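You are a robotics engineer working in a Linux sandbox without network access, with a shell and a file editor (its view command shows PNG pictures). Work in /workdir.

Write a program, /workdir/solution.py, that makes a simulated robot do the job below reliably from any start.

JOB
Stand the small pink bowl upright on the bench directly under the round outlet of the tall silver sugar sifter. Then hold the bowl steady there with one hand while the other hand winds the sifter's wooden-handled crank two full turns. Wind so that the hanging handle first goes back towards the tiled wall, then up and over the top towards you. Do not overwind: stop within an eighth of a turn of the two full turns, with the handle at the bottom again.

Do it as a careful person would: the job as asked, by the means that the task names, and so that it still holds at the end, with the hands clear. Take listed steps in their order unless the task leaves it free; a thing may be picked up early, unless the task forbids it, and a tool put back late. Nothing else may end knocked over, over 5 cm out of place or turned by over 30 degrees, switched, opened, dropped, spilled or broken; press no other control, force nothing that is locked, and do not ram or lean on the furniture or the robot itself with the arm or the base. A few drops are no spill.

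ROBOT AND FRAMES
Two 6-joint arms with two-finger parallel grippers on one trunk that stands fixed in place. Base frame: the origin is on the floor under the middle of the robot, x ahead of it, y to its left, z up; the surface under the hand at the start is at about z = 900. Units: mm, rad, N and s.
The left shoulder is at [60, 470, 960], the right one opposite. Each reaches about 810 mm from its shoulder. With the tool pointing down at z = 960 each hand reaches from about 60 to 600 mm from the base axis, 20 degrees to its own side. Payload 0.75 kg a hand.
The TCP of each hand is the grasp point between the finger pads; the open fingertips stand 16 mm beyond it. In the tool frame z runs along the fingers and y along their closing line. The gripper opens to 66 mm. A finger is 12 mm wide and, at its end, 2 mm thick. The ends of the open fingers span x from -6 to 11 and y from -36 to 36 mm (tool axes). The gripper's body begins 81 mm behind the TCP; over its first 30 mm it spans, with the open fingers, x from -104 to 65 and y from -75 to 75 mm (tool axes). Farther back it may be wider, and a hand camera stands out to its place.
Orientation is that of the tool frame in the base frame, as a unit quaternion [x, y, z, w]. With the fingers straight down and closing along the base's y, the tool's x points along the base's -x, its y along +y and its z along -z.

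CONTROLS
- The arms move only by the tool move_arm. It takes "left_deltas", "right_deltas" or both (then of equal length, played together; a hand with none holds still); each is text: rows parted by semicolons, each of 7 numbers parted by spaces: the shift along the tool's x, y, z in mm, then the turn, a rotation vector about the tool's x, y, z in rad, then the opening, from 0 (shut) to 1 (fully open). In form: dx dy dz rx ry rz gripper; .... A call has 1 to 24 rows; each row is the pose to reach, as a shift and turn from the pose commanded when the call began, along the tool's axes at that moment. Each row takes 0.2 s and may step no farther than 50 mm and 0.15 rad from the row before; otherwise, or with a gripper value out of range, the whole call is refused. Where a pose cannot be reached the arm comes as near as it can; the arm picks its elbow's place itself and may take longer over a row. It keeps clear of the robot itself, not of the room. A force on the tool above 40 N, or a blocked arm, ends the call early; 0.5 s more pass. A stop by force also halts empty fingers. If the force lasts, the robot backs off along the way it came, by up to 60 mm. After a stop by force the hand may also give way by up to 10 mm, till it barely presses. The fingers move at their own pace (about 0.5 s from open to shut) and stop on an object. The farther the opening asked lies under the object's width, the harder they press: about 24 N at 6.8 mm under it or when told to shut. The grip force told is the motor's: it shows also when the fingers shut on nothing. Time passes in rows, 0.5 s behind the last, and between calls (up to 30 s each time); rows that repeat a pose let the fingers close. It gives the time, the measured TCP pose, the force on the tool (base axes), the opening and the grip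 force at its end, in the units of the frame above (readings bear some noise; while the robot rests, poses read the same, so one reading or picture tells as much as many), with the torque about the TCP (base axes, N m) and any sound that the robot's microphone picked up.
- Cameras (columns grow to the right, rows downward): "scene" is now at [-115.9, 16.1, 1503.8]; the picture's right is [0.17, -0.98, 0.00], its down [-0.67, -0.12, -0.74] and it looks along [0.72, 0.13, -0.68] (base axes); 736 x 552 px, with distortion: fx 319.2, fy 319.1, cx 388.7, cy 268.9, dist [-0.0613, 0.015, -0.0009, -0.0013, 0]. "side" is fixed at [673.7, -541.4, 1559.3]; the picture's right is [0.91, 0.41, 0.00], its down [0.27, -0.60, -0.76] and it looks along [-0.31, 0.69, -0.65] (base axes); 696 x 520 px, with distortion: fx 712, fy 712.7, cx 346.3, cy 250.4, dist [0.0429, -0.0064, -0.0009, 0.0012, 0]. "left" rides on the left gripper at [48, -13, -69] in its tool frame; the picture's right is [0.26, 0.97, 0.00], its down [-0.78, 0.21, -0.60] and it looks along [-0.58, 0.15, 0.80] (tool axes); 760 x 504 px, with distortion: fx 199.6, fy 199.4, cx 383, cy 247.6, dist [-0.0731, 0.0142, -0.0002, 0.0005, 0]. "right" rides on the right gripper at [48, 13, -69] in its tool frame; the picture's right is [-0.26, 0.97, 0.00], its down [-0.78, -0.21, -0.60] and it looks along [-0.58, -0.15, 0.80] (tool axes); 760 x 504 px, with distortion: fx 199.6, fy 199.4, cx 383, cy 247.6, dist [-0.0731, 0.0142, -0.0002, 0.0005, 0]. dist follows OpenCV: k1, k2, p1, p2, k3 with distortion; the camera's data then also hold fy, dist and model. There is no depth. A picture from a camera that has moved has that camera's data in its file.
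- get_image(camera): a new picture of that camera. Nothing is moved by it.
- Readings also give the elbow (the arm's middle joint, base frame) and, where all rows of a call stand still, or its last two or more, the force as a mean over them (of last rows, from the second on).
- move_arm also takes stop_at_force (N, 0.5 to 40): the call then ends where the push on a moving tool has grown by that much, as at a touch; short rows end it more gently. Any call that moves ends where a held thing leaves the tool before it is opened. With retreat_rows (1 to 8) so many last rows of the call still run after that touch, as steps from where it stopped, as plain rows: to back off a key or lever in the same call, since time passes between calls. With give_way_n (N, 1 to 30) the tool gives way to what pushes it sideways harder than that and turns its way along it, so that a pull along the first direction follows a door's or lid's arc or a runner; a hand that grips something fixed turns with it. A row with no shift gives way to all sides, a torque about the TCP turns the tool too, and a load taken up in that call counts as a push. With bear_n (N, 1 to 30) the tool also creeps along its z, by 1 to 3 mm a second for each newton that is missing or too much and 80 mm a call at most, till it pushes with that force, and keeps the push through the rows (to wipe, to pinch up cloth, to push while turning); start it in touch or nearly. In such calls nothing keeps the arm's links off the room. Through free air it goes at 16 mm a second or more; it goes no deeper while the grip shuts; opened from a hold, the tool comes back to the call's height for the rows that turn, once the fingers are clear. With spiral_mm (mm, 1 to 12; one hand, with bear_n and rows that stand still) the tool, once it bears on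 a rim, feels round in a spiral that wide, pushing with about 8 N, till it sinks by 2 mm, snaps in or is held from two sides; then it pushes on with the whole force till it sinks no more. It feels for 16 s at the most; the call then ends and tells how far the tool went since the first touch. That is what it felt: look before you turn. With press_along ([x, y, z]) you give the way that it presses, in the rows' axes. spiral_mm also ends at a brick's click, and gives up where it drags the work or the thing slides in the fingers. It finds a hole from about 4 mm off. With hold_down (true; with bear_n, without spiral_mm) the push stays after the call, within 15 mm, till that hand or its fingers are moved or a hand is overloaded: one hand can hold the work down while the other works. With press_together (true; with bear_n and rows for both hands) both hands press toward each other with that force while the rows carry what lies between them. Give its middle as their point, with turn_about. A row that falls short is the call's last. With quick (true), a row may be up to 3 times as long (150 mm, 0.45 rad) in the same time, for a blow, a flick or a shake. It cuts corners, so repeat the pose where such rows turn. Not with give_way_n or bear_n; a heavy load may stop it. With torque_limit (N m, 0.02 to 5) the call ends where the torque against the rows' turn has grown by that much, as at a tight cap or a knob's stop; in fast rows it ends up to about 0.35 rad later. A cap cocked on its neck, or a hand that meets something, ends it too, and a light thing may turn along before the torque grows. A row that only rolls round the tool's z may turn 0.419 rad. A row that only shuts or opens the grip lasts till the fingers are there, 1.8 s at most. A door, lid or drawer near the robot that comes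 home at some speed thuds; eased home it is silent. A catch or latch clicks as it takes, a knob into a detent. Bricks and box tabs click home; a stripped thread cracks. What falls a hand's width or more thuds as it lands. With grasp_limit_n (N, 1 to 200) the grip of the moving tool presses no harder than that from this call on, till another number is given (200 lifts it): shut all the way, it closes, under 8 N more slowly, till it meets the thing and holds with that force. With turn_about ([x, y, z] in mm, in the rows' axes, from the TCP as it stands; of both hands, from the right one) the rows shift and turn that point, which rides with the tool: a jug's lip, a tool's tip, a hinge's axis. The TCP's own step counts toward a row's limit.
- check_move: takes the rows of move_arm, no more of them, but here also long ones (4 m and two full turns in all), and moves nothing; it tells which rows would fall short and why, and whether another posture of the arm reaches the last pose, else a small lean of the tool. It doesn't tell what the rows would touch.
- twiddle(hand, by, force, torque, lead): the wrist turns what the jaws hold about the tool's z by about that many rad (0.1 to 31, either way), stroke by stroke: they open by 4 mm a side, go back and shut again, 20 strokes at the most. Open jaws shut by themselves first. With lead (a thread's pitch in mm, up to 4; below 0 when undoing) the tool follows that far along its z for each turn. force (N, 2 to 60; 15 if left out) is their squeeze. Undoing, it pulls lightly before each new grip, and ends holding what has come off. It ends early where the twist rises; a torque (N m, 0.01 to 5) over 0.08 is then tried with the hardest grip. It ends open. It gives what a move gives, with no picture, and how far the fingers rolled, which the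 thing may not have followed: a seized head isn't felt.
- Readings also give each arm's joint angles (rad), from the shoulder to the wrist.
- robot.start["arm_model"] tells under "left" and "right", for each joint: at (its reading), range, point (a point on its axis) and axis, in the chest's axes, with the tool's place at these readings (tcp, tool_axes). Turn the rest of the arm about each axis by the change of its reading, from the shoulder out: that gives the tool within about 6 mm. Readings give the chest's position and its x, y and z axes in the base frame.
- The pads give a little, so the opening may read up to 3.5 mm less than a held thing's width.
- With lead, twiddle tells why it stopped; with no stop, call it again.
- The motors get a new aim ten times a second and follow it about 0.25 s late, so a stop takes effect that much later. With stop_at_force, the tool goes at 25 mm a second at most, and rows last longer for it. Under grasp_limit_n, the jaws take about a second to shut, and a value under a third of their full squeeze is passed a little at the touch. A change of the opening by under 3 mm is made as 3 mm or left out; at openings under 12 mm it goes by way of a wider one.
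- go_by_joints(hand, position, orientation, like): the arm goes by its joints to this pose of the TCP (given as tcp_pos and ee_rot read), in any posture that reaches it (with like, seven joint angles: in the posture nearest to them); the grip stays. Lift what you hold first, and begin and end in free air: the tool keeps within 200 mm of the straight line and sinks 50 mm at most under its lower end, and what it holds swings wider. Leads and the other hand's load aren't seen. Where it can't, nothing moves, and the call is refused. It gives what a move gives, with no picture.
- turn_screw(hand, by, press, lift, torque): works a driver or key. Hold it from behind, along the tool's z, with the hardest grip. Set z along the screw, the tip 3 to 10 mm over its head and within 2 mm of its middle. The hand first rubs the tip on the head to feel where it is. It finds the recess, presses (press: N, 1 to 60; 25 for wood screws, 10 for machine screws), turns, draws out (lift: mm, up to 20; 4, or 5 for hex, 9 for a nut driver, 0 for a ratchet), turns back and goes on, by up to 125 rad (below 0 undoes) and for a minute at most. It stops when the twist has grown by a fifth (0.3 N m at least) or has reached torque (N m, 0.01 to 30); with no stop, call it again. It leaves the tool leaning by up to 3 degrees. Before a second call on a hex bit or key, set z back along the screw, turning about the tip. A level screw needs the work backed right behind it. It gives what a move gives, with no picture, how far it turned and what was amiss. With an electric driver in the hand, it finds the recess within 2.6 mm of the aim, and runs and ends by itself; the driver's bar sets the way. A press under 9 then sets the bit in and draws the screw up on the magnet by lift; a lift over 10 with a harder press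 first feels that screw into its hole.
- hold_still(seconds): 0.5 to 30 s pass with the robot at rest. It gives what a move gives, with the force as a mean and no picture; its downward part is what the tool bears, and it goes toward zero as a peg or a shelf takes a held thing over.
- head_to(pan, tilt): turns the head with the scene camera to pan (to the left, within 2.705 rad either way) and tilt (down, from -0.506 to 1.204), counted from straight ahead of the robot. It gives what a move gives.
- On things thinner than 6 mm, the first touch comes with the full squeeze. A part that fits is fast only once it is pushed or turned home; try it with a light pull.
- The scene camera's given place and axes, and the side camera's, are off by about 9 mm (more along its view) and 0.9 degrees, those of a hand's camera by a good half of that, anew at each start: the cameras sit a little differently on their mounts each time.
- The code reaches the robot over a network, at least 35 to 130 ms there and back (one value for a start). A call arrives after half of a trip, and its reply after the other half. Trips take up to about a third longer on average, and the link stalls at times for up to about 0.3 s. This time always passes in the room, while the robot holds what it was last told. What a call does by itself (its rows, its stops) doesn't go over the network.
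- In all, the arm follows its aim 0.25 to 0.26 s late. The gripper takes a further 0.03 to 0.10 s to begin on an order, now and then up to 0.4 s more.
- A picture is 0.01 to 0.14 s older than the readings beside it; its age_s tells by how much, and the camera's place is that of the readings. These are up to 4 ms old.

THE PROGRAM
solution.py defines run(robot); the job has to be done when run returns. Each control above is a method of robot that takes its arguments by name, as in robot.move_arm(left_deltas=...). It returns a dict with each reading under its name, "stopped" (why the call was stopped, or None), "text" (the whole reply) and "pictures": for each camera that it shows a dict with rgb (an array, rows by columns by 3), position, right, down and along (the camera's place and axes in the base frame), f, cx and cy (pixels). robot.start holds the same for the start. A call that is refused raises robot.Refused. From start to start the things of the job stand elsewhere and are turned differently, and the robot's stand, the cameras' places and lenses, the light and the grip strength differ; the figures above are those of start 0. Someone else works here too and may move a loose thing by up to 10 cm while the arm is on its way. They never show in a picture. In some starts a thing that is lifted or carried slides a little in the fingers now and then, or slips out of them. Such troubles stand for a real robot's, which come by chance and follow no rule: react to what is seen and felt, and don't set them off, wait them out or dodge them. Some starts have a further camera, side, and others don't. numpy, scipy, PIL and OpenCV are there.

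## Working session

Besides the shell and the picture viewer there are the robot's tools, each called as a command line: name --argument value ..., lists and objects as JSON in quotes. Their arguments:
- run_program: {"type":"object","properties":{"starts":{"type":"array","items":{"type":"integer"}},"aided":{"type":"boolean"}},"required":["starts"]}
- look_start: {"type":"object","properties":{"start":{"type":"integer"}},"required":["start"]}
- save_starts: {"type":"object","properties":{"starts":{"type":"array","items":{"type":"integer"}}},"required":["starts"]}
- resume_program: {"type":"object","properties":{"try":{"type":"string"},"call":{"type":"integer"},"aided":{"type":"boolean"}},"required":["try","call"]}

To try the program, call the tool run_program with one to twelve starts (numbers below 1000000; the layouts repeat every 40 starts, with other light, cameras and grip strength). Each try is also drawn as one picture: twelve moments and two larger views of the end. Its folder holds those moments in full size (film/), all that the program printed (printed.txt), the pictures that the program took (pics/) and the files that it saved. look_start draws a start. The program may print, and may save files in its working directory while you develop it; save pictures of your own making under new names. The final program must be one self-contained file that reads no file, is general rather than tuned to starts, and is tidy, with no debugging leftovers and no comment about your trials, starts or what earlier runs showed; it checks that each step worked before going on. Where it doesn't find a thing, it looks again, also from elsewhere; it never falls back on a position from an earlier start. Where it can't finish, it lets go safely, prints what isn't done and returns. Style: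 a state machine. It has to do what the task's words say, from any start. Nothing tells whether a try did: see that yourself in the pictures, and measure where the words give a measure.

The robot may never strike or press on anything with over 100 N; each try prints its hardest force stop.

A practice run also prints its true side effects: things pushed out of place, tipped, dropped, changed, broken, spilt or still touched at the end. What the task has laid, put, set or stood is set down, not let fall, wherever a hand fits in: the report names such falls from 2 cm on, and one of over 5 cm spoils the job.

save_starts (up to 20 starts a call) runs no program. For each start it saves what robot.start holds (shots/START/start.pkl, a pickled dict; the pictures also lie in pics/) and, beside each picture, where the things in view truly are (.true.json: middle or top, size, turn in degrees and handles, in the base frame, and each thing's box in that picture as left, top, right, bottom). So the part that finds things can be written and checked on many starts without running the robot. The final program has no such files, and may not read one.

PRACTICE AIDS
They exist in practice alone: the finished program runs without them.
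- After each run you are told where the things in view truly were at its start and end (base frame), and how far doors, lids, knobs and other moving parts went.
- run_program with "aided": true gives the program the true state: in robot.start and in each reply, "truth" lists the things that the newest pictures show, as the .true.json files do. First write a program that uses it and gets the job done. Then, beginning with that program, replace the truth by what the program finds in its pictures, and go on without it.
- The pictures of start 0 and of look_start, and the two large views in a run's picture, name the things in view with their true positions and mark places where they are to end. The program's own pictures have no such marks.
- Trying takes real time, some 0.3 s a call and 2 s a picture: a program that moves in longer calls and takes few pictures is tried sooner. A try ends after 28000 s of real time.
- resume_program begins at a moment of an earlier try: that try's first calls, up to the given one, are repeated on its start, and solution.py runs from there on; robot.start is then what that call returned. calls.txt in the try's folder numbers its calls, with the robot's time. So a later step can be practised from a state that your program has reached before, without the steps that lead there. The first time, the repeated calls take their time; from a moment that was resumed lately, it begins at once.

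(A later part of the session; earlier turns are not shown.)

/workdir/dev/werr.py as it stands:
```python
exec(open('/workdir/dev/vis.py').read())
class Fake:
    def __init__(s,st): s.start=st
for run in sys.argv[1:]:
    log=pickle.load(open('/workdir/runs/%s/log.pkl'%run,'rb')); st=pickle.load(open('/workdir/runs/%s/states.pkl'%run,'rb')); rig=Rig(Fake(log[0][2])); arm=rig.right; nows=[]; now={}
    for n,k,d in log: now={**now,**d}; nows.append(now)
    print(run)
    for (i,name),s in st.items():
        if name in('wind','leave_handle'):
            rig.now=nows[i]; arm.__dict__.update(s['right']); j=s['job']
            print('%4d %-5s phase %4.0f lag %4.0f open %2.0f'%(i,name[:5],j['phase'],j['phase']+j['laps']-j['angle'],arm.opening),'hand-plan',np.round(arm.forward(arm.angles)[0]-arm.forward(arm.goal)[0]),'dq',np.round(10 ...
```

```bash
cd /workdir && cat runs/019_start11/printed.txt | cut -c1-190 | head -150; python dev/werr.py 019_start11
```

```text
== survey  call 0 t=0
scene sifter [643.6  73.4 901.1] 0.44913363456726074
== find_bowl  call 7 t=18
  10 bowl [405.   2. 931.] tilt 5 clear 0.57 pink 0.77 | tilt 0 err [ 1. -1.  3.] | gap 66.0
  12 l z [1. 3. 4.] [-2.8  3.2  2. ] clear 0.49 n 731 spot [4. 3. 1.]
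  12 bowl [281. -21. 926.] tilt 5 clear 0.21 pink 0.70 | tilt 0 err [-123.  -24.   -2.] | gap 66.0
== take_bowl  call 12 t=25
dip 60 homing False
  14 bowl [416.   2. 921.] tilt 3 clear 0.77 pink 0.80 | tilt 0 err [12. -1. -7.] | gap 30.0
  16 bowl [413.   6. 927.] tilt 3 clear 0.64 pink 0.80 | tilt 0 err [ 9.  3. -1.] | gap 30.0
  21 bowl [408.   6. 922.] tilt 6 clear 0.55 pink 0.77 | tilt 0 err [ 4.  3. -6.] | gap 30.0
== carry_bowl  call 23 t=41
  25 bowl [406.  -0. 927.] tilt 5 clear 0.48 pink 0.74 | tilt 1 err [  8.  -5. -10.] | gap 5.5
  27 bowl [483.  30. 930.] tilt 5 clear 0.47 pink 0.77 | tilt 5 err [ 7. -3. -9.] | gap 4.5
  29 bowl [521.  53. 932.] tilt 1 clear 0.43 pink 0.74 | tilt 5 err [ 8. -2. -6.] | gap 4.5
== check_bowl  call 32 t=50
  34 bowl [518.  58. 922.] tilt 7 clear 0.59 pink 0.78 | tilt 0 err [ 4.  5. -6.] | gap 30.4
miss [125.4  16.8   0. ]
== take_bowl  call 36 t=54
dip 42 homing True
  38 l z [ 0.  3. -3.] [-0.4  0.1  0.4] clear 0.57 n 253 spot [5. 4. 8.]
  38 bowl [522.  57. 929.] tilt 4 clear 0.67 pink 0.85 | tilt 0 err [8. 4. 1.] | gap 30.4
  40 l z [1. 1. 1.] [ 0.3  0.7 -0.2] clear 0.56 n 216 spot [3. 6. 7.]
  40 bowl [521.  56. 932.] tilt 2 clear 0.58 pink 0.82 | tilt 0 err [7. 3. 4.] | gap 30.4
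  43 l z [ 3. -4. -4.] [-1.  -0.3  0.9] clear 0.66 n 85 spot [5. 7. 9.]
  43 bowl [518.  57. 931.] tilt 1 clear 0.64 pink 0.74 | tilt 0 err [4. 4. 3.] | gap 30.4
== carry_bowl  call 44 t=69
  47 l z [ 1.  0. -4.] [ 0.  -1.6  0.4] clear 0.77 n 142 spot [4. 4. 7.]
  47 bowl [518.  56. 939.] tilt 7 clear 0.36 pink 0.61 | tilt 6 err [-1.  0.  4.] | gap 5.8
  52 l z [ 1. -0.  0.] [ 0.2 -0.8  0.1] clear 0.61 n 395 spot [1. 5. 4.]
  52 bowl [600.  69. 937.] tilt 3 clear 0.29 pink 0.71 | tilt 8 err [2. 6. 6.] | gap 3.3
  55 l z [ 1. -2.  1.] [ 0.6 -0.2  0.4] clear 0.48 n 410 spot [1. 4. 3.]
  55 bowl [649.  68. 935.] tilt 8 clear 0.37 pink 0.67 | tilt 12 err [7. 3. 3.] | gap 3.3
  57 l z [-0. -0.  0.] [-0.  -0.4  0.2] clear 0.52 n 388 spot [2. 3. 4.]
  57 bowl [643.  72. 935.] tilt 5 clear 0.38 pink 0.72 | tilt 8 err [4. 5. 4.] | gap 3.4
== check_bowl  call 61 t=88
  63 l z [-1. -1. -0.] [-0.1 -0.6  0.5] clear 0.54 n 383 spot [1. 3. 3.]
  63 bowl [640.  69. 930.] tilt 2 clear 0.57 pink 0.76 | tilt 0 err [2. 3. 2.] | gap 30.3
miss [0.7 3.2 0. ]
== hold_bowl  call 63 t=89
  65 l z [ 0. -0. -0.] [ 0.1 -0.3  0.1] clear 0.54 n 385 spot [1. 3. 3.]
  65 bowl [640.  72. 932.] tilt 3 clear 0.33 pink 0.74 | tilt 2 err [1. 4. 3.] | gap 3.4
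miss [ 0.7  0.3 -0. ]
== face_crank  call 65 t=94
== find_crank  call 68 t=105
  69 r z [-1. -1.  0.] [1.2 0.2 0.3] clear 0.59 n 301 spot [-1. -4.  2.] angle 2 score 0.46 (true 0.0)
== take_handle  call 69 t=105
  71 r z [ 1. -0. -1.] [1.2 0.4 0.1] clear 0.57 n 426 spot [-1. -5.  1.] angle 1 score 0.48 (true 0.0)
  75 r z [ 3. -0.  0.] [ 0.3 -0.3  0.3] clear 0.56 n 414 spot [-1. -6.  1.] angle 28 score 0.48 (true 28.0)
       phase 33 lag 5 open 31 gap 31.8 | handle y -106 side -5.1 depth 1.9 | f [-5. -2. -1.] q [ 52. 102.  39.  45.  66. 161.]
  77 r z [ 3.  0. -0.] [0.1 0.  0.2] clear 0.60 n 551 spot [ 0. -5.  0.] angle 59 score 0.56 (true 59.7)
       phase 65 lag 5 open 31 gap 31.6 | handle y -113 side -5.1 depth 2.1 | f [-1. -2. -1.] q [ 53. 103.  43.  19.  31. 162.]
  79 r z [ 2.  3. -1.] [-0.3 -0.   0.2] clear 0.65 n 424 spot [ 1. -4. -0.] angle 99 score 0.56 (true 98.9)
       phase 97 lag -2 open 31 gap 31.5 | handle y -111 side -4.1 depth -3.8 | f [-24.  -6.  -2.] q [ 53. 105.  42.   6.  -3. 156.]
  81 r z [ 2. -0.  0.] [-0.4  0.2  0.1] clear 0.60 n 303 spot [ 2. -4. -0.] angle 127 score 0.45 (true 127.2)
       phase 128 lag 2 open 31 gap 31.6 | handle y -115 side -3.6 depth -1.2 | f [-23. -14.  -3.] q [ 53. 108.  43.   3. -37. 138.]
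  83 r z [2. 0. 0.] [-0.5  0.1 -0. ] clear 0.56 n 293 spot [ 3. -4. -0.] angle 160 score 0.42 (true 160.6)
       phase 160 lag 0 open 31 gap 31.5 | handle y -114 side -2.9 depth -0.7 | f [10.  4.  4.] q [ 51. 110.  43. -26. -70. 144.]
  85 r z [3. 0. 1.] [-0.4  0.   0.3] clear 0.48 n 263 spot [ 3. -4. -0.] angle 192 score 0.34 (true 191.7)
       phase 192 lag 0 open 31 gap 31.6 | handle y -109 side -2.6 depth -2.4 | f [ 1. -2.  2.] q [  52.  117.   39.  -30. -100.  125.]
== leave_handle  call 85 t=130
== find_crank  call 87 t=134
  88 r z [1. 2. 6.] [-1.3  0.7 -0.3] clear 0.64 n 180 spot [ 4. -4. -1.] angle 190 score 0.47 (true 192.0)
== take_handle  call 89 t=140
  91 r z [ 2.  1. -1.] [ 0.9 -0.2  0.5] clear 0.50 n 718 spot [ 4. -4. -1.] angle 192 score 0.43 (true 192.0)
  95 r z [ 0. -1. -0.] [ 0.4 -0.2  0.5] clear 0.54 n 473 spot [ 5. -5. -0.] angle 221 score 0.44 (true 220.6)
       phase -135 lag 4 open 31 gap 31.0 | handle y -86 side 2.2 depth -18.0 | f [-3. -2. -3.] q [ 56.  80.  25.  50. 115. 187.]
  98 r z [0. 1. 4.] [0.4 0.3 0.1] clear 0.37 n 665 spot [ 5. -5. -1.] angle 268 score 0.33 (true 265.0)
       phase -102 lag -10 open 0 gap 23.8 | handle y -88 side -2.2 depth -13.6 | f [-14.  -9.   0.] q [ 58.  80.  33.  52. 129. 202.]
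  100 r z [-0.  0. -1.] [-0.  0. -0.] clear 0.41 n 563 spot [ 5. -5.  0.] angle 296 score 0.41 (true 295.5)
       phase -70 lag -5 open 0 gap 23.8 | handle y -94 side -0.5 depth -9.3 | f [-14.  -2.  -1.] q [ 56.  88.  29.  51. 133. 208.]
  102 r z [ 1.  0. -2.] [ 0.4 -0.3  0.2] clear 0.46 n 508 spot [ 5. -5.  0.] angle 323 score 0.43 (true 323.7)
       phase -37 lag 0 open 0 gap 23.7 | handle y -98 side -0.8 depth -3.0 | f [-16.  -4.   0.] q [ 55.  94.  32.  50. 122. 200.]
  104 r z [ 1. -0. -1.] [0.8 0.4 0.3] clear 0.45 n 493 spot [ 5. -5. -0.] angle 354 score 0.40 (true 354.4)
       phase -4 lag 2 open 0 gap 23.4 | handle y -101 side -0.6 depth 0.5 | f [-16.  -3.  -1.] q [ 52.  99.  35.  51. 100. 182.]
  107 r z [-0. -1. -1.] [0.3 0.8 0.3] clear 0.52 n 422 spot [ 5. -5. -0.] angle 384 score 0.47 (true 384.9)
       phase 29 lag 4 open 31 gap 32.1 | handle y -113 side -4.9 depth 6.1 | f [-15.  -4.  -2.] q [ 50. 105.  32.  49.  74. 161.]
  109 r z [ 0. -0.  0.] [-0.2 -0.7  0.3] clear 0.57 n 503 spot [ 6. -6. -0.] angle 412 score 0.54 (true 413.2)
       phase 61 lag 9 open 31 gap 31.3 | handle y -121 side -3.7 depth 11.4 | f [20.  6. -2.] q [ 52. 108.  33.  26.  40. 160.]
  111 r z [-0.  2. -3.] [-0.2 -0.5  0.3] clear 0.67 n 417 spot [ 6. -6. -0.] angle 459 score 0.58 (true 459.3)
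       phase 94 lag -6 open 31 gap 31.3 | handle y -118 side -2.2 depth 1.1 | f [12. -7. -1.] q [ 52. 112.  26.  12.   8. 151.]
  113 r z [-1.  0.  2.] [-0.1 -1.3  0.9] clear 0.63 n 295 spot [ 6. -6. -1.] angle 486 score 0.45 (true 487.1)
       phase 127 lag 0 open 31 gap 31.9 | handle y -114 side -2.0 depth 0.2 | f [-14.  -6.  -1.] q [ 54. 115.  27.   7. -27. 136.]
  115 r z [-1. -0.  0.] [-0.3  0.2 -0.2] clear 0.54 n 290 spot [ 6. -7. -1.] angle 518 score 0.42 (true 519.1)
       phase 159 lag 1 open 31 gap 31.9 | handle y -112 side -3.7 depth -0.0 | f [-4. -3.  2.] q [ 52. 119.  26. -24. -62. 144.]
  117 r z [ 2.  1. -1.] [ 0.7 -0.6  0.3] clear 0.44 n 283 spot [ 6. -7. -1.] angle 544 score 0.35 (true 546.9)
       phase 192 lag 8 open 31 gap 31.9 | handle y -102 side -5.4 depth -16.2 | f [-10.  -8.  -3.] q [ 52. 119.  38. -30. -99. 126.]
== leave_handle  call 117 t=181
== find_crank  call 119 t=184
  120 r z [-1.  2.  3.] [-0.7  0.2 -1.2] clear 0.56 n 175 spot [ 6. -7. -1.] angle 547 score 0.45 (true 548.6)
== take_handle  call 121 t=191
  123 r z [ 1. -0. -0.] [ 0.8 -0.2  0.2] clear 0.50 n 737 spot [ 6. -6. -1.] angle 549 score 0.43 (true 548.6)
  127 r z [-0. -1. -0.] [0.2 0.  0.2] clear 0.48 n 508 spot [ 6. -6. -1.] angle 576 score 0.44 (true 575.3)
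       phase -141 lag 3 open 31 gap 30.4 | handle y -89 side 2.2 depth -11.3 | f [16.  8.  2.] q [ 56.  78.  31.  51. 106. 179.]
  129 r z [ 0. -0.  4.] [0.4 0.8 0. ] clear 0.39 n 669 spot [ 6. -6. -1.] angle 611 score 0.35 (true 608.9)
       phase -112 lag -3 open 31 gap 30.4 | handle y -97 side 0.9 depth -1.6 | f [-9. -8. -3.] q [ 57.  80.  31.  51. 126. 199.]
  132 r z [-1.  0. -1.] [ 0.3  0.1 -0.2] clear 0.38 n 580 spot [ 6. -6. -1.] angle 638 score 0.36 (true 637.9)
       phase -82 lag -0 open 0 gap 20.6 | handle y -111 side 0.0 depth 11.6 | f [-6. -5. -0.] q [ 56.  85.  33.  51. 132. 207.]
  134 r z [ 0. -0. -2.] [ 0.4 -0.1 -0.1] clear 0.46 n 528 spot [ 6. -6. -1.] angle 653 score 0.38 (true 653.8)
       phase -53 lag 14 open 0 gap 16.6 | handle y -120 side -0.4 depth 34.8 | f [-17.  -4.  -2.] q [ 56.  92.  33.  51. 128. 204.]
== leave_handle  call 134 t=211
== find_crank  call 136 t=215
  137 r z [-0. -0. -2.] [ 0.6 -0.2 -0.2] clear 0.57 n 408 spot [ 6. -6. -1.] angle 653 score 0.56 (true 653.7)
== take_handle  call 137 t=215
  140 r z [-0. -0. -2.] [ 0.4 -0.3 -0.1] clear 0.55 n 452 spot [ 6. -6. -2.] angle 653 score 0.52 (true 653.7)
  144 r z [ 0. -0. -0.] [ 0.3 -0.2  0.1] clear 0.49 n 495 spot [ 6. -6. -2.] angle 671 score 0.42 (true 672.3)
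       phase -43 lag 6 open 0 gap 17.4 | handle y -117 side -0.8 depth 28.9 | f [3. 5. 0.] q [ 55.  98.  28.  50. 126. 203.]
  146 r z [-2. -0.  1.] [-0.1 -0.3  0.1] clear 0.45 n 481 spot [ 6. -6. -2.] angle 691 score 0.45 (true 690.7)
       phase -18 lag 11 open 0 gap 16.9 | handle y -117 side -0.0 depth 30.4 | f [-22.  -7.  -9.] q [ 54. 101.  30.  50. 114. 191.]
  149 r z [-0. -0. -0.] [ 0.2 -0.1  0.2] clear 0.50 n 476 spot [ 6. -6. -2.] angle 709 score 0.47 (true 708.9)
       phase 6 lag 17 open 31 gap 31.9 | handle y -131 side -8.6 depth 42.5 | f [23. 15. -4.] q [ 51. 103.  35.  52.  91. 174.]
== leave_handle  call 149 t=234
   STOP call 150 stopped in row 6 (right hand): the force on the tool passed its limit at 40 N (the readings are from after the stop); the commanded pose is now the me
== find_crank  call 151 t=238
  152 r z [-1. -1.  0.] [ 0.2 -0.2  0. ] clear 0.54 n 495 spot [ 6. -6. -2.] angle 713 score 0.47 (true 713.2)
== let_go  call 152 t=238
   STOP call 153 stopped in row 3 (right hand): the force on the tool passed its limit at 40 N (the readings are from after the stop); the commanded pose is now the me
  157 l z [ 1.  2. -1.] [-0.2 -0.  -0.1] clear 0.57 n 458 spot [1. 3. 3.]
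  157 bowl [640.  80. 930.] tilt 2 clear 0.68 pink 0.82 | tilt 0 err [1. 4. 2.] | gap 30.4
019_start11
  72 wind  phase    1 lag    0 open 50 hand-plan [-0. -1. -0.] dq [ -1. -13.  24.   2.  -8.   1.] way [1.  1.  0.5]
  75 wind  phase   33 lag    5 open 31 hand-plan [-1.  1.  0.] dq [  1.   7. -16.   1.  12.   3.] way [1.  1.  0.5]
  77 wind  phase   65 lag    5 open 31 hand-plan [ 1. -2. -3.] dq [ -4.  -6.  19.  17. -12. -19.] way [1.  1.  0.5]
  79 wind  phase   97 lag   -2 open 31 hand-plan [-2.  0.  6.] dq [  1. -14.  12. -57.  -5.  63.] way [-1.   1.   0.5]
  81 wind  phase  128 lag    2 open 31 hand-plan [ 0. -3.  2.] dq [ -2. -13.  20.  14.  -8. -13.] way [-1.   1.   0.5]
  83 wind  phase  160 lag    0 open 31 hand-plan [-1. -1.  1.] dq [ -1. -11.  19.   4. -12.  -2.] way [-1.   1.   0.5]
  85 wind  phase  192 lag    0 open 31 hand-plan [-2.  2. -1.] dq [  3.  11. -18.  -4.  -1.   6.] way [1.  1.  0.5]
  85 leave phase  192 lag    0 open 31 hand-plan [-2.  2. -1.] dq [  3.  11. -18.  -4.  -1.   6.] way [1.  1.  0.5]
  92 wind  phase -168 lag    0 open 50 hand-plan [-0.  1. -4.] dq [  1. -10.  26.   1.  -8.   2.] way [1.  1.  0.5]
  95 wind  phase -135 lag    4 open 31 hand-plan [-5.  0. 12.] dq [  5.   3. -44.  -9.  25.   8.] way [ 1.  -1.  -0.5]
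  98 wind  phase -102 lag  -10 open  0 hand-plan [-4.  2. -3.] dq [  5. -14.  35.   8.  -5. -14.] way [1.  1.  0.5]
 100 wind  phase  -70 lag   -5 open  0 hand-plan [ 1. -1. -0.] dq [-2.  3. -4.  0. -0. -1.] way [-1.   1.   0.5]
 102 wind  phase  -37 lag    0 open  0 hand-plan [ 0. -1.  2.] dq [  1. -15.  24.  -6. -13.  -1.] way [-1.   1.   0.5]
 104 wind  phase   -4 lag    2 open  0 hand-plan [-2.  1. -1.] dq [  4. -26.  52.   3. -23. -10.] way [-1.   1.   0.5]
 107 wind  phase   29 lag    4 open 31 hand-plan [ 1. -2. -3.] dq [-2. -8. 19. -2. -4.  2.] way [-1.   1.   0.5]
 109 wind  phase   61 lag    9 open 31 hand-plan [  3.  -2. -11.] dq [ -5.  -1.  35.  20. -31. -17.] way [1.  1.  0.5]
 111 wind  phase   94 lag   -6 open 31 hand-plan [ 1. -3.  9.] dq [ -4.  11. -37.   7.   3.  -9.] way [1.  1.  0.5]
 113 wind  phase  127 lag    0 open 31 hand-plan [-0.  1.  2.] dq [  2.   8. -23.  11.  18. -10.] way [1.  1.  0.5]
 115 wind  phase  159 lag    1 open 31 hand-plan [-1.  2.  2.] dq [  4.  16. -39.  -5.  20.   7.] way [-1.   1.   0.5]
 117 wind  phase  192 lag    8 open 31 hand-plan [  2.   2. -11.] dq [ 0.  7. 16. -3. -7.  4.] way [1.  0.5 1. ]
 117 leave phase  192 lag    8 open 31 hand-plan [  2.   2. -11.] dq [ 0.  7. 16. -3. -7.  4.] way [1.  0.5 1. ]
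 124 wind  phase -171 lag    0 open 50 hand-plan [-0.  1. -0.] dq [  1.  10. -21.  -5.  12.  12.] way [1.  1.  0.5]
 127 wind  phase -141 lag    3 open 31 hand-plan [-4.  2.  7.] dq [  6. -16.  14.   2. -10.  -9.] way [ 1.  -1.  -0.5]
 129 wind  phase -112 lag   -3 open 31 hand-plan [-3.  1. -2.] dq [ 3. -7. 14.  4.  5. -3.] way [1.  1.  0.5]
 132 wind  phase  -82 lag   -0 open  0 hand-plan [  3.  -4. -10.] dq [-6. -3. 31. -4. -5. -5.] way [-1.   1.   0.5]
 134 leave phase  -53 lag   14 open  0 hand-plan [-0.  1. -8.] dq [  2.  -7.  36.  -2. -17. -19.] way [-1.   1.   0.5]
 141 wind  phase  -67 lag    0 open 50 hand-plan [-2. -0.  6.] dq [  2. -26.  33.  -0. -13.  -5.] way [1.  1.  0.5]
 144 wind  phase  -43 lag    6 open  0 hand-plan [  3.   1. -14.] dq [  2.  31. -21. -11.   4.   1.] way [-1.   1.   0.5]
 146 wind  phase  -18 lag   11 open  0 hand-plan [ -4.   2. -15.] dq [  8.  14.   5. -15.  15.  -9.] way [-1.   1.   0.5]
 149 leave phase    6 lag   17 open 31 hand-plan [  2.  -1. -18.] dq [ -1.  -3.  57.   3. -33. -24.] way [-1.   1.   0.5]
```

```bash
cd /workdir && cat dev/calls.py; python dev/calls.py 019_start11 right 143 156 | cut -c1-250; cat runs/019_start8/printed.txt | cut -c1-190 | sed -n '/face_crank/,$p' | head -130
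```

```text
exec(open('/workdir/dev/vis.py').read())
run,side,a,b=sys.argv[1],sys.argv[2],int(sys.argv[3]),int(sys.argv[4])
log=pickle.load(open('/workdir/runs/%s/log.pkl'%run,'rb'))
for i,(n,k,d) in enumerate(log):
    if a<=i<=b and n!='get_image':
        rows=k.get(side+'_deltas','')
        print(i,n,'t=%.1f'%d['time_s'],len(rows.split(';')),{x:y for x,y in k.items() if 'deltas' not in x and x not in('like','orientation')},'pos',d[side+'_tcp_pos'],'q',np.round(np.array(d[side+'_joint angles'])[[0,1,3,4,5,6]]*1000),'gap',d[side+'_finger_gap'],'|',[l for l in d['text'].splitlines() if ':' not in l[:22] or 'short' in l or 'reach' in l])
143 move_arm t=226.8 4 {} pos [588.6, -37.6, 1030.6] q [ 552.  979.  276.  504. 1262. 2028.] gap 17.4 | ["right joints allow a turn about the tool's z of: [1.047, -5.061]"]
145 move_arm t=229.8 4 {} pos [614.3, -37.2, 1012.8] q [ 539. 1012.  302.  501. 1136. 1906.] gap 16.9 | ["right joints allow a turn about the tool's z of: [1.047, -4.887]"]
147 move_arm t=232.3 2 {} pos [626.5, -45.6, 1008.5] q [ 520. 1002.  347.  515. 1084. 1902.] gap 31.0 | ["right joints allow a turn about the tool's z of: [1.047, -4.887]"]
148 move_arm t=234.2 4 {} pos [657.1, -45.2, 1004.4] q [ 511. 1033.  354.  518.  911. 1737.] gap 31.9 | ["right joints allow a turn about the tool's z of: [1.222, -4.887]"]
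150 move_arm t=237.6 6 {} pos [659.8, -78.6, 1021.2] q [ 463.  997.  340.  510. 1025. 1766.] gap 50.2 | ["right joints allow a turn about the tool's z of: [1.222, -4.887]", 'stopped in row 6 (right hand): the force on the tool passed its limit at 40 
151 go_by_joints t=238.4 1 {'hand': 'right', 'position': [654.381407697059, -80.8790822151783, 1077.0526943578584]} pos [660.3, -79.5, 1021.7] q [ 461.  998.  337.  506. 1026. 1763.] gap 49.9 | []
153 move_arm t=241.2 24 {} pos [671.6, -82.1, 1024.8] q [ 459.  993.  354.  487.  960. 1763.] gap 49.9 | ["right joints allow a turn about the tool's z of: [1.222, -4.887]", 'stopped in row 3 (right hand): the force on the tool passed its limit at 40
154 move_arm t=242.7 1 {} pos [671.1, -81.9, 1024.5] q [ 459.  993.  354.  487.  962. 1763.] gap 49.9 | ["left joints allow a turn about the tool's z of: [0.349, -5.585]"]
155 move_arm t=244.6 1 {} pos [671.1, -81.9, 1024.5] q [ 459.  993.  354.  487.  962. 1763.] gap 49.9 | ["left joints allow a turn about the tool's z of: [0.349, -5.585]"]
156 go_by_joints t=245.4 1 {'hand': 'left', 'position': [603.4848315080192, 134.43977801719285, 1015.4749163436259]} pos [671.1, -81.9, 1024.5] q [ 459.  993.  354.  487.  962. 1763.] gap 49.9 | []
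== face_crank  call 58 t=84
== find_crank  call 61 t=96
  62 r z [-2.  2. -2.] [ 0.4 -0.7 -0.4] clear 0.50 n 188 spot [-8. -5. -3.] angle 5 score 0.22 (true 0.0)
  64 r z [ 2.  9. -6.] [ 0.4 -1.  -0.5] clear 0.50 n 477 spot [-10.  -5.  -5.] angle 4 score 0.46 (true 0.0)
== take_handle  call 64 t=99
  66 r z [ 5.  1. -2.] [ 0.3 -0.1  0.2] clear 0.48 n 477 spot [-11.  -2.  -7.] angle 2 score 0.44 (true 0.0)
  70 r z [10. -4. -5.] [-1.3 -0.8  0.5] clear 0.21 n 518 spot [-9. -1. -7.] angle None (true 36.3)
       phase 34 lag 11 open 0 gap 21.8 | handle y -114 side -19.4 depth 3.6 | f [-5. -2. -0.] q [ 64. 117.  14.  22.  52. 166.]
  74 r z [15. -1. -2.] [-0.5  0.2 -0.7] clear 0.60 n 605 spot [-9. -1. -7.] angle 69 score 0.56 (true 68.3)
       phase 66 lag -3 open 31 gap 30.8 | handle y -110 side -8.8 depth -23.8 | f [-4. -2. -5.] q [ 63. 117.  16.   3.  26. 164.]
  76 r z [ 4.  3. -1.] [ 0.3 -0.1  0.3] clear 0.64 n 631 spot [-6.  6. -8.] angle 88 score 0.57 (true 87.4)
       phase 81 lag -7 open 31 gap 31.1 | handle y -110 side -8.9 depth -28.6 | f [ 9. 12.  6.] q [ 63. 120.   9.   1.  15. 154.]
== leave_handle  call 76 t=116
== find_crank  call 78 t=121
  79 r z [ 5.  2. -4.] [ 0.9 -1.1  0.5] clear 0.63 n 502 spot [-4.  7. -8.] angle 86 score 0.58 (true 84.4)
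== take_handle  call 79 t=121
  81 r z [ 5. -1.  1.] [ 0.7 -0.9 -0.3] clear 0.61 n 471 spot [-3.  5. -7.] angle 86 score 0.57 (true 84.4)
  85 r z [ 1. -0.  2.] [ 0.1 -0.8  0.6] clear 0.63 n 481 spot [-2.  5. -7.] angle 98 score 0.55 (true 97.4)
       phase 101 lag 3 open 31 gap 31.1 | handle y -129 side -4.3 depth -18.0 | f [ -4.  -6. -14.] q [ 61. 124.   8.   2.   1. 143.]
  87 r z [0. 1. 1.] [-0.1 -0.5  0.6] clear 0.64 n 454 spot [-1.  4. -8.] angle 116 score 0.53 (true 115.7)
       phase 116 lag -0 open 31 gap 30.8 | handle y -125 side -5.4 depth -19.5 | f [-14. -30. -22.] q [ 62. 124.   8.   8. -10. 131.]
  89 r z [1. 3. 0.] [-0.2 -0.3  0.6] clear 0.62 n 461 spot [-0.  4. -8.] angle 125 score 0.47 (true 124.5)
       phase 131 lag 6 open 31 gap 31.4 | handle y -110 side -6.8 depth -26.6 | f [7. 6. 2.] q [ 64. 123.  11.   4. -20. 128.]
  91 r z [1. 2. 1.] [-0.2 -0.1  0.3] clear 0.61 n 385 spot [ 1.  3. -9.] angle 133 score 0.46 (true 131.8)
       phase 146 lag 14 open 31 gap 31.1 | handle y -114 side -6.7 depth -25.9 | f [-2. -2. -5.] q [ 64. 123.  14.  -5. -35. 129.]
  93 r z [-1.  1.  1.] [ 0.3  0.4 -0.2] clear 0.57 n 340 spot [ 1.  3. -9.] angle 162 score 0.45 (true 162.2)
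       phase 162 lag -1 open 31 gap 31.1 | handle y -135 side -5.6 depth 1.7 | f [15.  8.  6.] q [ 63. 123.  10. -21. -46. 134.]
  95 r z [ 2. -0. -3.] [ 1.5 -0.6  1.2] clear 0.48 n 304 spot [ 1.  4. -9.] angle 189 score 0.39 (true 189.8)
       phase 192 lag 3 open 31 gap 31.1 | handle y -139 side -8.6 depth 10.3 | f [-0. -3.  3.] q [ 61. 125.  14. -39. -80. 129.]
== leave_handle  call 95 t=145
== find_crank  call 97 t=149
  98 r z [-1. -3. -4.] [1.3 0.1 0.1] clear 0.26 n 219 spot [ 1.  4. -9.] angle None (true 190.3)
  100 r z [-1.  1.  5.] [-0.5  0.1  0.2] clear 0.69 n 154 spot [ 1.  4. -9.] angle 190 score 0.49 (true 190.3)
== take_handle  call 101 t=157
  103 r z [ 0.  3. -1.] [ 0.1 -0.2  0.8] clear 0.48 n 793 spot [ 2.  4. -9.] angle 191 score 0.43 (true 190.3)
  107 r z [ 2. -0.  1.] [ 0.2 -0.3  1. ] clear 0.39 n 503 spot [ 2.  3. -8.] angle 222 score 0.41 (true 221.5)
       phase -137 lag 1 open 0 gap 23.2 | handle y -91 side -4.0 depth -12.8 | f [2. 0. 0.] q [ 68.  86.  25.  43.  82. 167.]
  110 r z [-3. -0.  4.] [-0.2  1.   0.1] clear 0.37 n 694 spot [ 2.  3. -7.] angle 268 score 0.35 (true 265.2)
       phase -104 lag -12 open 31 gap 31.9 | handle y -93 side 1.6 depth 0.1 | f [4. 1. 0.] q [ 70.  87.  34.  45.  98. 189.]
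  113 r z [-2. -1.  2.] [-0.3  0.5 -0.3] clear 0.37 n 668 spot [ 2.  3. -7.] angle 290 score 0.35 (true 287.4)
       phase -71 lag -1 open 0 gap 23.5 | handle y -93 side -0.2 depth -8.3 | f [4. 4. 8.] q [ 69.  89.  34.  45. 102. 196.]
  115 r z [-2.  0. -3.] [-0.4 -0.1  0.2] clear 0.41 n 595 spot [ 2.  2. -6.] angle 319 score 0.41 (true 319.1)
       phase -38 lag 3 open 0 gap 23.0 | handle y -101 side -0.1 depth 2.9 | f [-4.  6.  1.] q [ 67.  98.  32.  46.  93. 188.]
  117 r z [  2.  -3. -10.] [-0.2  0.5 -2.3] clear 0.25 n 125 spot [ 2.  2. -6.] angle None (true 356.5)
== leave_handle  call 118 t=186
== find_crank  call 120 t=189
  121 r z [ 2. -0. -1.] [ 0.1 -0.4 -0. ] clear 0.52 n 559 spot [ 2.  2. -6.] angle 339 score 0.47 (true 339.6)
== take_handle  call 121 t=189
  124 r z [-1. -1. -3.] [-0.  -0.5  0. ] clear 0.51 n 564 spot [ 2.  2. -6.] angle 339 score 0.46 (true 339.6)
  128 r z [ 0. -1. -0.] [ 0.4 -0.4  0.5] clear 0.47 n 445 spot [ 2.  2. -7.] angle 357 score 0.39 (true 359.0)
       phase 9 lag 12 open 0 gap 19.9 | handle y -112 side -1.3 depth 15.3 | f [-3.  4. -1.] q [ 64. 106.  36.  43.  57. 157.]
  131 r z [-0. -1. -0.] [ 0.1 -0.3  0.2] clear 0.59 n 412 spot [ 2.  2. -7.] angle 380 score 0.48 (true 380.9)
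       phase 40 lag 19 open 31 gap 30.8 | handle y -140 side -7.6 depth 27.3 | f [24. 12. -2.] q [ 63. 111.  35.  18.  29. 159.]
  133 r z [ 7. -5.  1.] [ 0.1  0.2 -1.4] clear 0.33 n 591 spot [ 2.  2. -7.] angle None (true 390.6)
   STOP call 134 stopped in row 1 (right hand): the arm was blocked; the commanded pose is now the measured one
== leave_handle  call 134 t=212
== find_crank  call 136 t=215
  137 r z [ 1.  1. -2.] [ 0.3 -0.3  0.5] clear 0.53 n 511 spot [ 2.  2. -7.] angle 389 score 0.45 (true 389.7)
== take_handle  call 137 t=215
  140 r z [ 3. -2.  0.] [ 0.7 -0.6 -0.1] clear 0.56 n 479 spot [ 2.  2. -7.] angle 389 score 0.52 (true 389.7)
  144 r z [ 8. -9.  4.] [-0.   0.1 -1.4] clear 0.57 n 552 spot [ 2.  1. -7.] angle 408 score 0.53 (true 408.8)
       phase 62 lag 13 open 31 gap 31.9 | handle y -130 side -4.2 depth 1.6 | f [ 1.  1. -5.] q [ 62. 118.  21.   4.  20. 158.]
   STOP call 145 stopped in row 4 (right hand): the arm was blocked (hand on something outside); the commanded pose is now the measured one
  146 r z [-1.  3. -8.] [-1.   1.   0.3] clear 0.59 n 530 spot [ 2.  2. -9.] angle 409 score 0.53 (true 410.0)
       phase 42 lag -7 open 31 gap 31.1 | handle y -127 side 12.3 depth 3.5 | f [ 2.  1. -2.] q [ 62. 121.  23.   3.  14. 158.]
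== leave_handle  call 146 t=229
== find_crank  call 148 t=234
  149 r z [-2.  4.  1.] [ 0.5 -0.8  0.7] clear 0.56 n 489 spot [ 2.  2. -8.] angle 408 score 0.51 (true 408.4)
== take_handle  call 149 t=234
  151 r z [ 2. -1.  2.] [ 0.1 -0.9 -0.4] clear 0.55 n 485 spot [ 2.  3. -9.] angle 409 score 0.51 (true 408.4)
  155 r z [-5.  3. -0.] [0.2 0.1 0.2] clear 0.55 n 552 spot [ 2.  3. -9.] angle 406 score 0.49 (true 405.4)
       phase 64 lag 19 open 31 gap 31.6 | handle y -139 side -7.6 depth 9.1 | f [ 1.  1. -6.] q [ 62. 114.  31.   4.  12. 157.]
   STOP call 156 stopped in row 3 (right hand): the force on the tool passed its limit at 40 N (the readings are from after the stop); the commanded pose is now the me
  157 r z [-2.  0.  1.] [-0.1  0.   0.3] clear 0.54 n 553 spot [ 2.  3. -8.] angle 405 score 0.51 (true 405.5)
       phase 50 lag 5 open 31 gap 30.5 | handle y -140 side -3.3 depth 11.0 | f [ 6.  1. -2.] q [ 62. 113.  36.   8.   7. 153.]
== leave_handle  call 157 t=246
   STOP call 158 stopped in row 7 (right hand): the force on the tool passed its limit at 40 N (the readings are from after the stop); the commanded pose is now the me
== find_crank  call 159 t=250
  160 r z [-2.  2. -0.] [ 0.  -0.2  0.2] clear 0.58 n 519 spot [ 2.  2. -8.] angle 408 score 0.54 (true 408.2)
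== take_handle  call 160 t=250
  162 r z [ 2. -1. -1.] [ 0.3 -0.6 -0. ] clear 0.56 n 497 spot [ 2.  2. -8.] angle 408 score 0.52 (true 408.2)
  166 r z [-3.  1. -0.] [ 0.1 -0.   0.1] clear 0.53 n 562 spot [ 2.  2. -8.] angle 406 score 0.49 (true 405.1)
       phase 64 lag 19 open 31 gap 31.4 | handle y -137 side -6.9 depth 7.9 | f [-26.  -6.  -8.] q [ 62. 114.  32.   8.  13. 153.]
   STOP call 167 stopped in row 3 (right hand): the force on the tool passed its limit at 40 N (the readings are from after the stop); the commanded pose is now the me
  168 r z [-1. -0.  1.] [0.1 0.4 0.5] clear 0.54 n 566 spot [ 2.  2. -8.] angle 407 score 0.50 (true 407.1)
       phase 53 lag 6 open 31 gap 30.2 | handle y -139 side -5.6 depth 9.1 | f [13. -1. -1.] q [ 62. 114.  34.  15.   9. 146.]
== leave_handle  call 168 t=263
   STOP call 169 stopped in row 6 (right hand): the force on the tool passed its limit at 40 N (the readings are from after the stop); the commanded pose is now the me
== find_crank  call 170 t=268
  171 r z [ 0.  0. -1.] [ 0.  -0.1  0.4] clear 0.56 n 469 spot [ 2.  2. -8.] angle 407 score 0.57 (true 407.0)
== take_handle  call 171 t=268
  173 r z [ 2. -1. -1.] [ 0.2 -0.7 -0.4] clear 0.55 n 496 spot [ 2.  2. -8.] angle 408 score 0.49 (true 407.0)
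  177 r z [-1. -1.  2.] [0.  0.5 0.5] clear 0.55 n 571 spot [ 2.  2. -8.] angle 405 score 0.51 (true 405.8)
       phase 64 lag 19 open 31 gap 31.6 | handle y -135 side -7.4 depth 6.7 | f [-16.  -4.  -6.] q [ 62. 112.  35.   9.  11. 152.]
   STOP call 178 stopped in row 5 (right hand): the force on the tool passed its limit at 40 N (the readings are from after the stop); the commanded pose is now the me
  179 r z [-1.  0.  1.] [-0.   0.1  0.2] clear 0.56 n 548 spot [ 2.  1. -8.] angle 414 score 0.53 (true 414.2)
       phase 57 lag 2 open 31 gap 32.5 | handle y -140 side -1.9 depth 3.7 | f [ 6.  1. -2.] q [ 61. 114.  32.   5.   9. 152.]
== leave_handle  call 179 t=281
   STOP call 180 stopped in row 6 (right hand): the force on the tool passed its limit at 40 N (the readings are from after the stop); the commanded pose is now the me
== find_crank  call 181 t=286
  182 r z [ 1. -0. -1.] [0.  0.  0.6] clear 0.58 n 468 spot [ 2.  1. -7.] angle 414 score 0.51 (true 414.2)
== take_handle  call 182 t=286
  184 r z [-0.  0. -1.] [ 0.1 -0.2  0.3] clear 0.56 n 490 spot [ 2.  1. -7.] angle 414 score 0.50 (true 414.2)
== let_go  call 185 t=292
Not done: no success in the step wind. The crank has gone 414 of 720 degrees.
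```

```bash
cd /workdir && python dev/werr.py 019_start8
```

```text
019_start8
  67 wind  phase    2 lag    0 open 50 hand-plan [-0.  1. -0.] dq [  3.  39. -81. -27.  42.  33.] way [1.  1.  0.5]
  71 wind  phase   34 lag   11 open  0 hand-plan [-0.  2.  9.] dq [   5.   70. -161.  -43.   70.   49.] way [1.  1.  0.5]
  74 wind  phase   66 lag   -3 open 31 hand-plan [-0. -1. 14.] dq [   0.   52. -138.  -27.   66.   39.] way [-1.   1.   0.5]
  76 leave phase   81 lag   -7 open 31 hand-plan [-9.  7. 19.] dq [  16.   75. -203.  -39.  105.   46.] way [-1.   1.   0.5]
  82 wind  phase   86 lag    0 open 50 hand-plan [-1. -0. -1.] dq [   2.  111. -227.  -32.  122.   37.] way [1.  1.  0.5]
  85 wind  phase  101 lag    3 open 31 hand-plan [ 1. -3.  2.] dq [  -3.  106. -220.  -32.  112.   32.] way [ 1.  -1.  -0.5]
  87 wind  phase  116 lag   -0 open 31 hand-plan [-2.  1.  3.] dq [   3.  110. -222.   36.   93.  -32.] way [ 1.  -1.  -0.5]
  89 wind  phase  131 lag    6 open 31 hand-plan [-6. 11. -6.] dq [  17.   98. -187.   18.  104.   -9.] way [1.  1.  0.5]
  91 wind  phase  146 lag   14 open 31 hand-plan [  2.   4. -16.] dq [   4.   99. -159.   -5.   80.   18.] way [1.  1.  0.5]
  93 wind  phase  162 lag   -1 open 31 hand-plan [ 0. -4.  9.] dq [  -2.   85. -196.  -34.  101.   40.] way [-1.   1.   0.5]
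  95 wind  phase  192 lag    3 open 31 hand-plan [ 1. -6. 11.] dq [  -8.   71. -171.  -31.   72.   48.] way [-1.  1.  1.]
  95 leave phase  192 lag    3 open 31 hand-plan [ 1. -6. 11.] dq [  -8.   71. -171.  -31.   72.   48.] way [-1.  1.  1.]
 104 wind  phase -169 lag    0 open 50 hand-plan [-2.  1. -0.] dq [  1. -15.  29.  18. -11. -14.] way [1.  1.  0.5]
 107 wind  phase -137 lag    1 open  0 hand-plan [-2. -1. 10.] dq [  2.   8. -46. -16.  23.   8.] way [ 1.  -1.  -0.5]
 110 wind  phase -104 lag  -12 open 31 hand-plan [ -5.   7. -16.] dq [12.  1. 38.  2. -6. -8.] way [1.  1.  0.5]
 113 wind  phase  -71 lag   -1 open  0 hand-plan [-3. -0.  5.] dq [  4. -31.  43.  -1. -15.  -6.] way [-1.   1.   0.5]
 115 wind  phase  -38 lag    3 open  0 hand-plan [-2.  0. -1.] dq [  1. -11.  21.   5.  -2.  -6.] way [-1.   1.   0.5]
 118 leave phase   -5 lag   36 open  0 hand-plan [ 12.  -4. -31.] dq [-13.  66. -30.  12. -30.  13.] way [-1.   1.   0.5]
 125 wind  phase  -21 lag    0 open 50 hand-plan [-0. -3. -1.] dq [ -3. -18.  33.   3.  -3.  -3.] way [1.  1.  0.5]
 128 wind  phase    9 lag   12 open  0 hand-plan [-7.  7. -6.] dq [ 10. -24.  64.  31. -29. -34.] way [-1.   1.   0.5]
 131 wind  phase   40 lag   19 open 31 hand-plan [  4.  -3. -13.] dq [ -6.  -5.  52.  16. -43. -15.] way [-1.   1.   0.5]
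 134 leave phase   70 lag   50 open  0 hand-plan [0. 0. 0.] dq [0. 0. 0. 0. 0. 0.] way [0. 0. 0.]
 141 wind  phase   29 lag    0 open 50 hand-plan [-0.  2. -7.] dq [   2.   58. -100.  -14.   50.   28.] way [1.  1.  0.5]
 144 wind  phase   62 lag   13 open 31 hand-plan [ 4. -3. -9.] dq [ -5.  52. -84. -27.  48.  19.] way [-1.   1.   0.5]
 146 leave phase   42 lag   -7 open 31 hand-plan [0. 0. 0.] dq [0. 0. 0. 0. 0. 0.] way [0. 0. 0.]
 152 wind  phase   49 lag    0 open 50 hand-plan [-1.  3. -7.] dq [  3.  16. -16.  19.   9.  -8.] way [1.  1.  0.5]
 155 wind  phase   64 lag   19 open 31 hand-plan [  1.   1. -14.] dq [  1.  11.  14. -25.  -8.  20.] way [-1.   1.   0.5]
 157 leave phase   50 lag    5 open 31 hand-plan [0. 0. 0.] dq [0. 0. 0. 0. 0. 0.] way [0. 0. 0.]
 163 wind  phase   48 lag    0 open 50 hand-plan [-1.  1. -5.] dq [  2.  13. -19. -16.  21.  19.] way [1.  1.  0.5]
 166 wind  phase   64 lag   19 open 31 hand-plan [  1.   0. -15.] dq [ -1.   4.  24.  12.  -2. -17.] way [-1.   1.   0.5]
 168 leave phase   53 lag    6 open 31 hand-plan [0. 0. 0.] dq [0. 0. 0. 0. 0. 0.] way [0. 0. 0.]
 174 wind  phase   48 lag    0 open 50 hand-plan [-0.  0. -6.] dq [  1.  -9.  31.  -7. -14.  11.] way [1.  1.  0.5]
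 177 wind  phase   64 lag   19 open 31 hand-plan [  1.  -0. -14.] dq [ -2. -10.  54.  22. -27. -27.] way [-1.   1.   0.5]
 179 leave phase   57 lag    2 open 31 hand-plan [0. 0. 0.] dq [0. 0. 0. 0. 0. 0.] way [0. 0. 0.]
```

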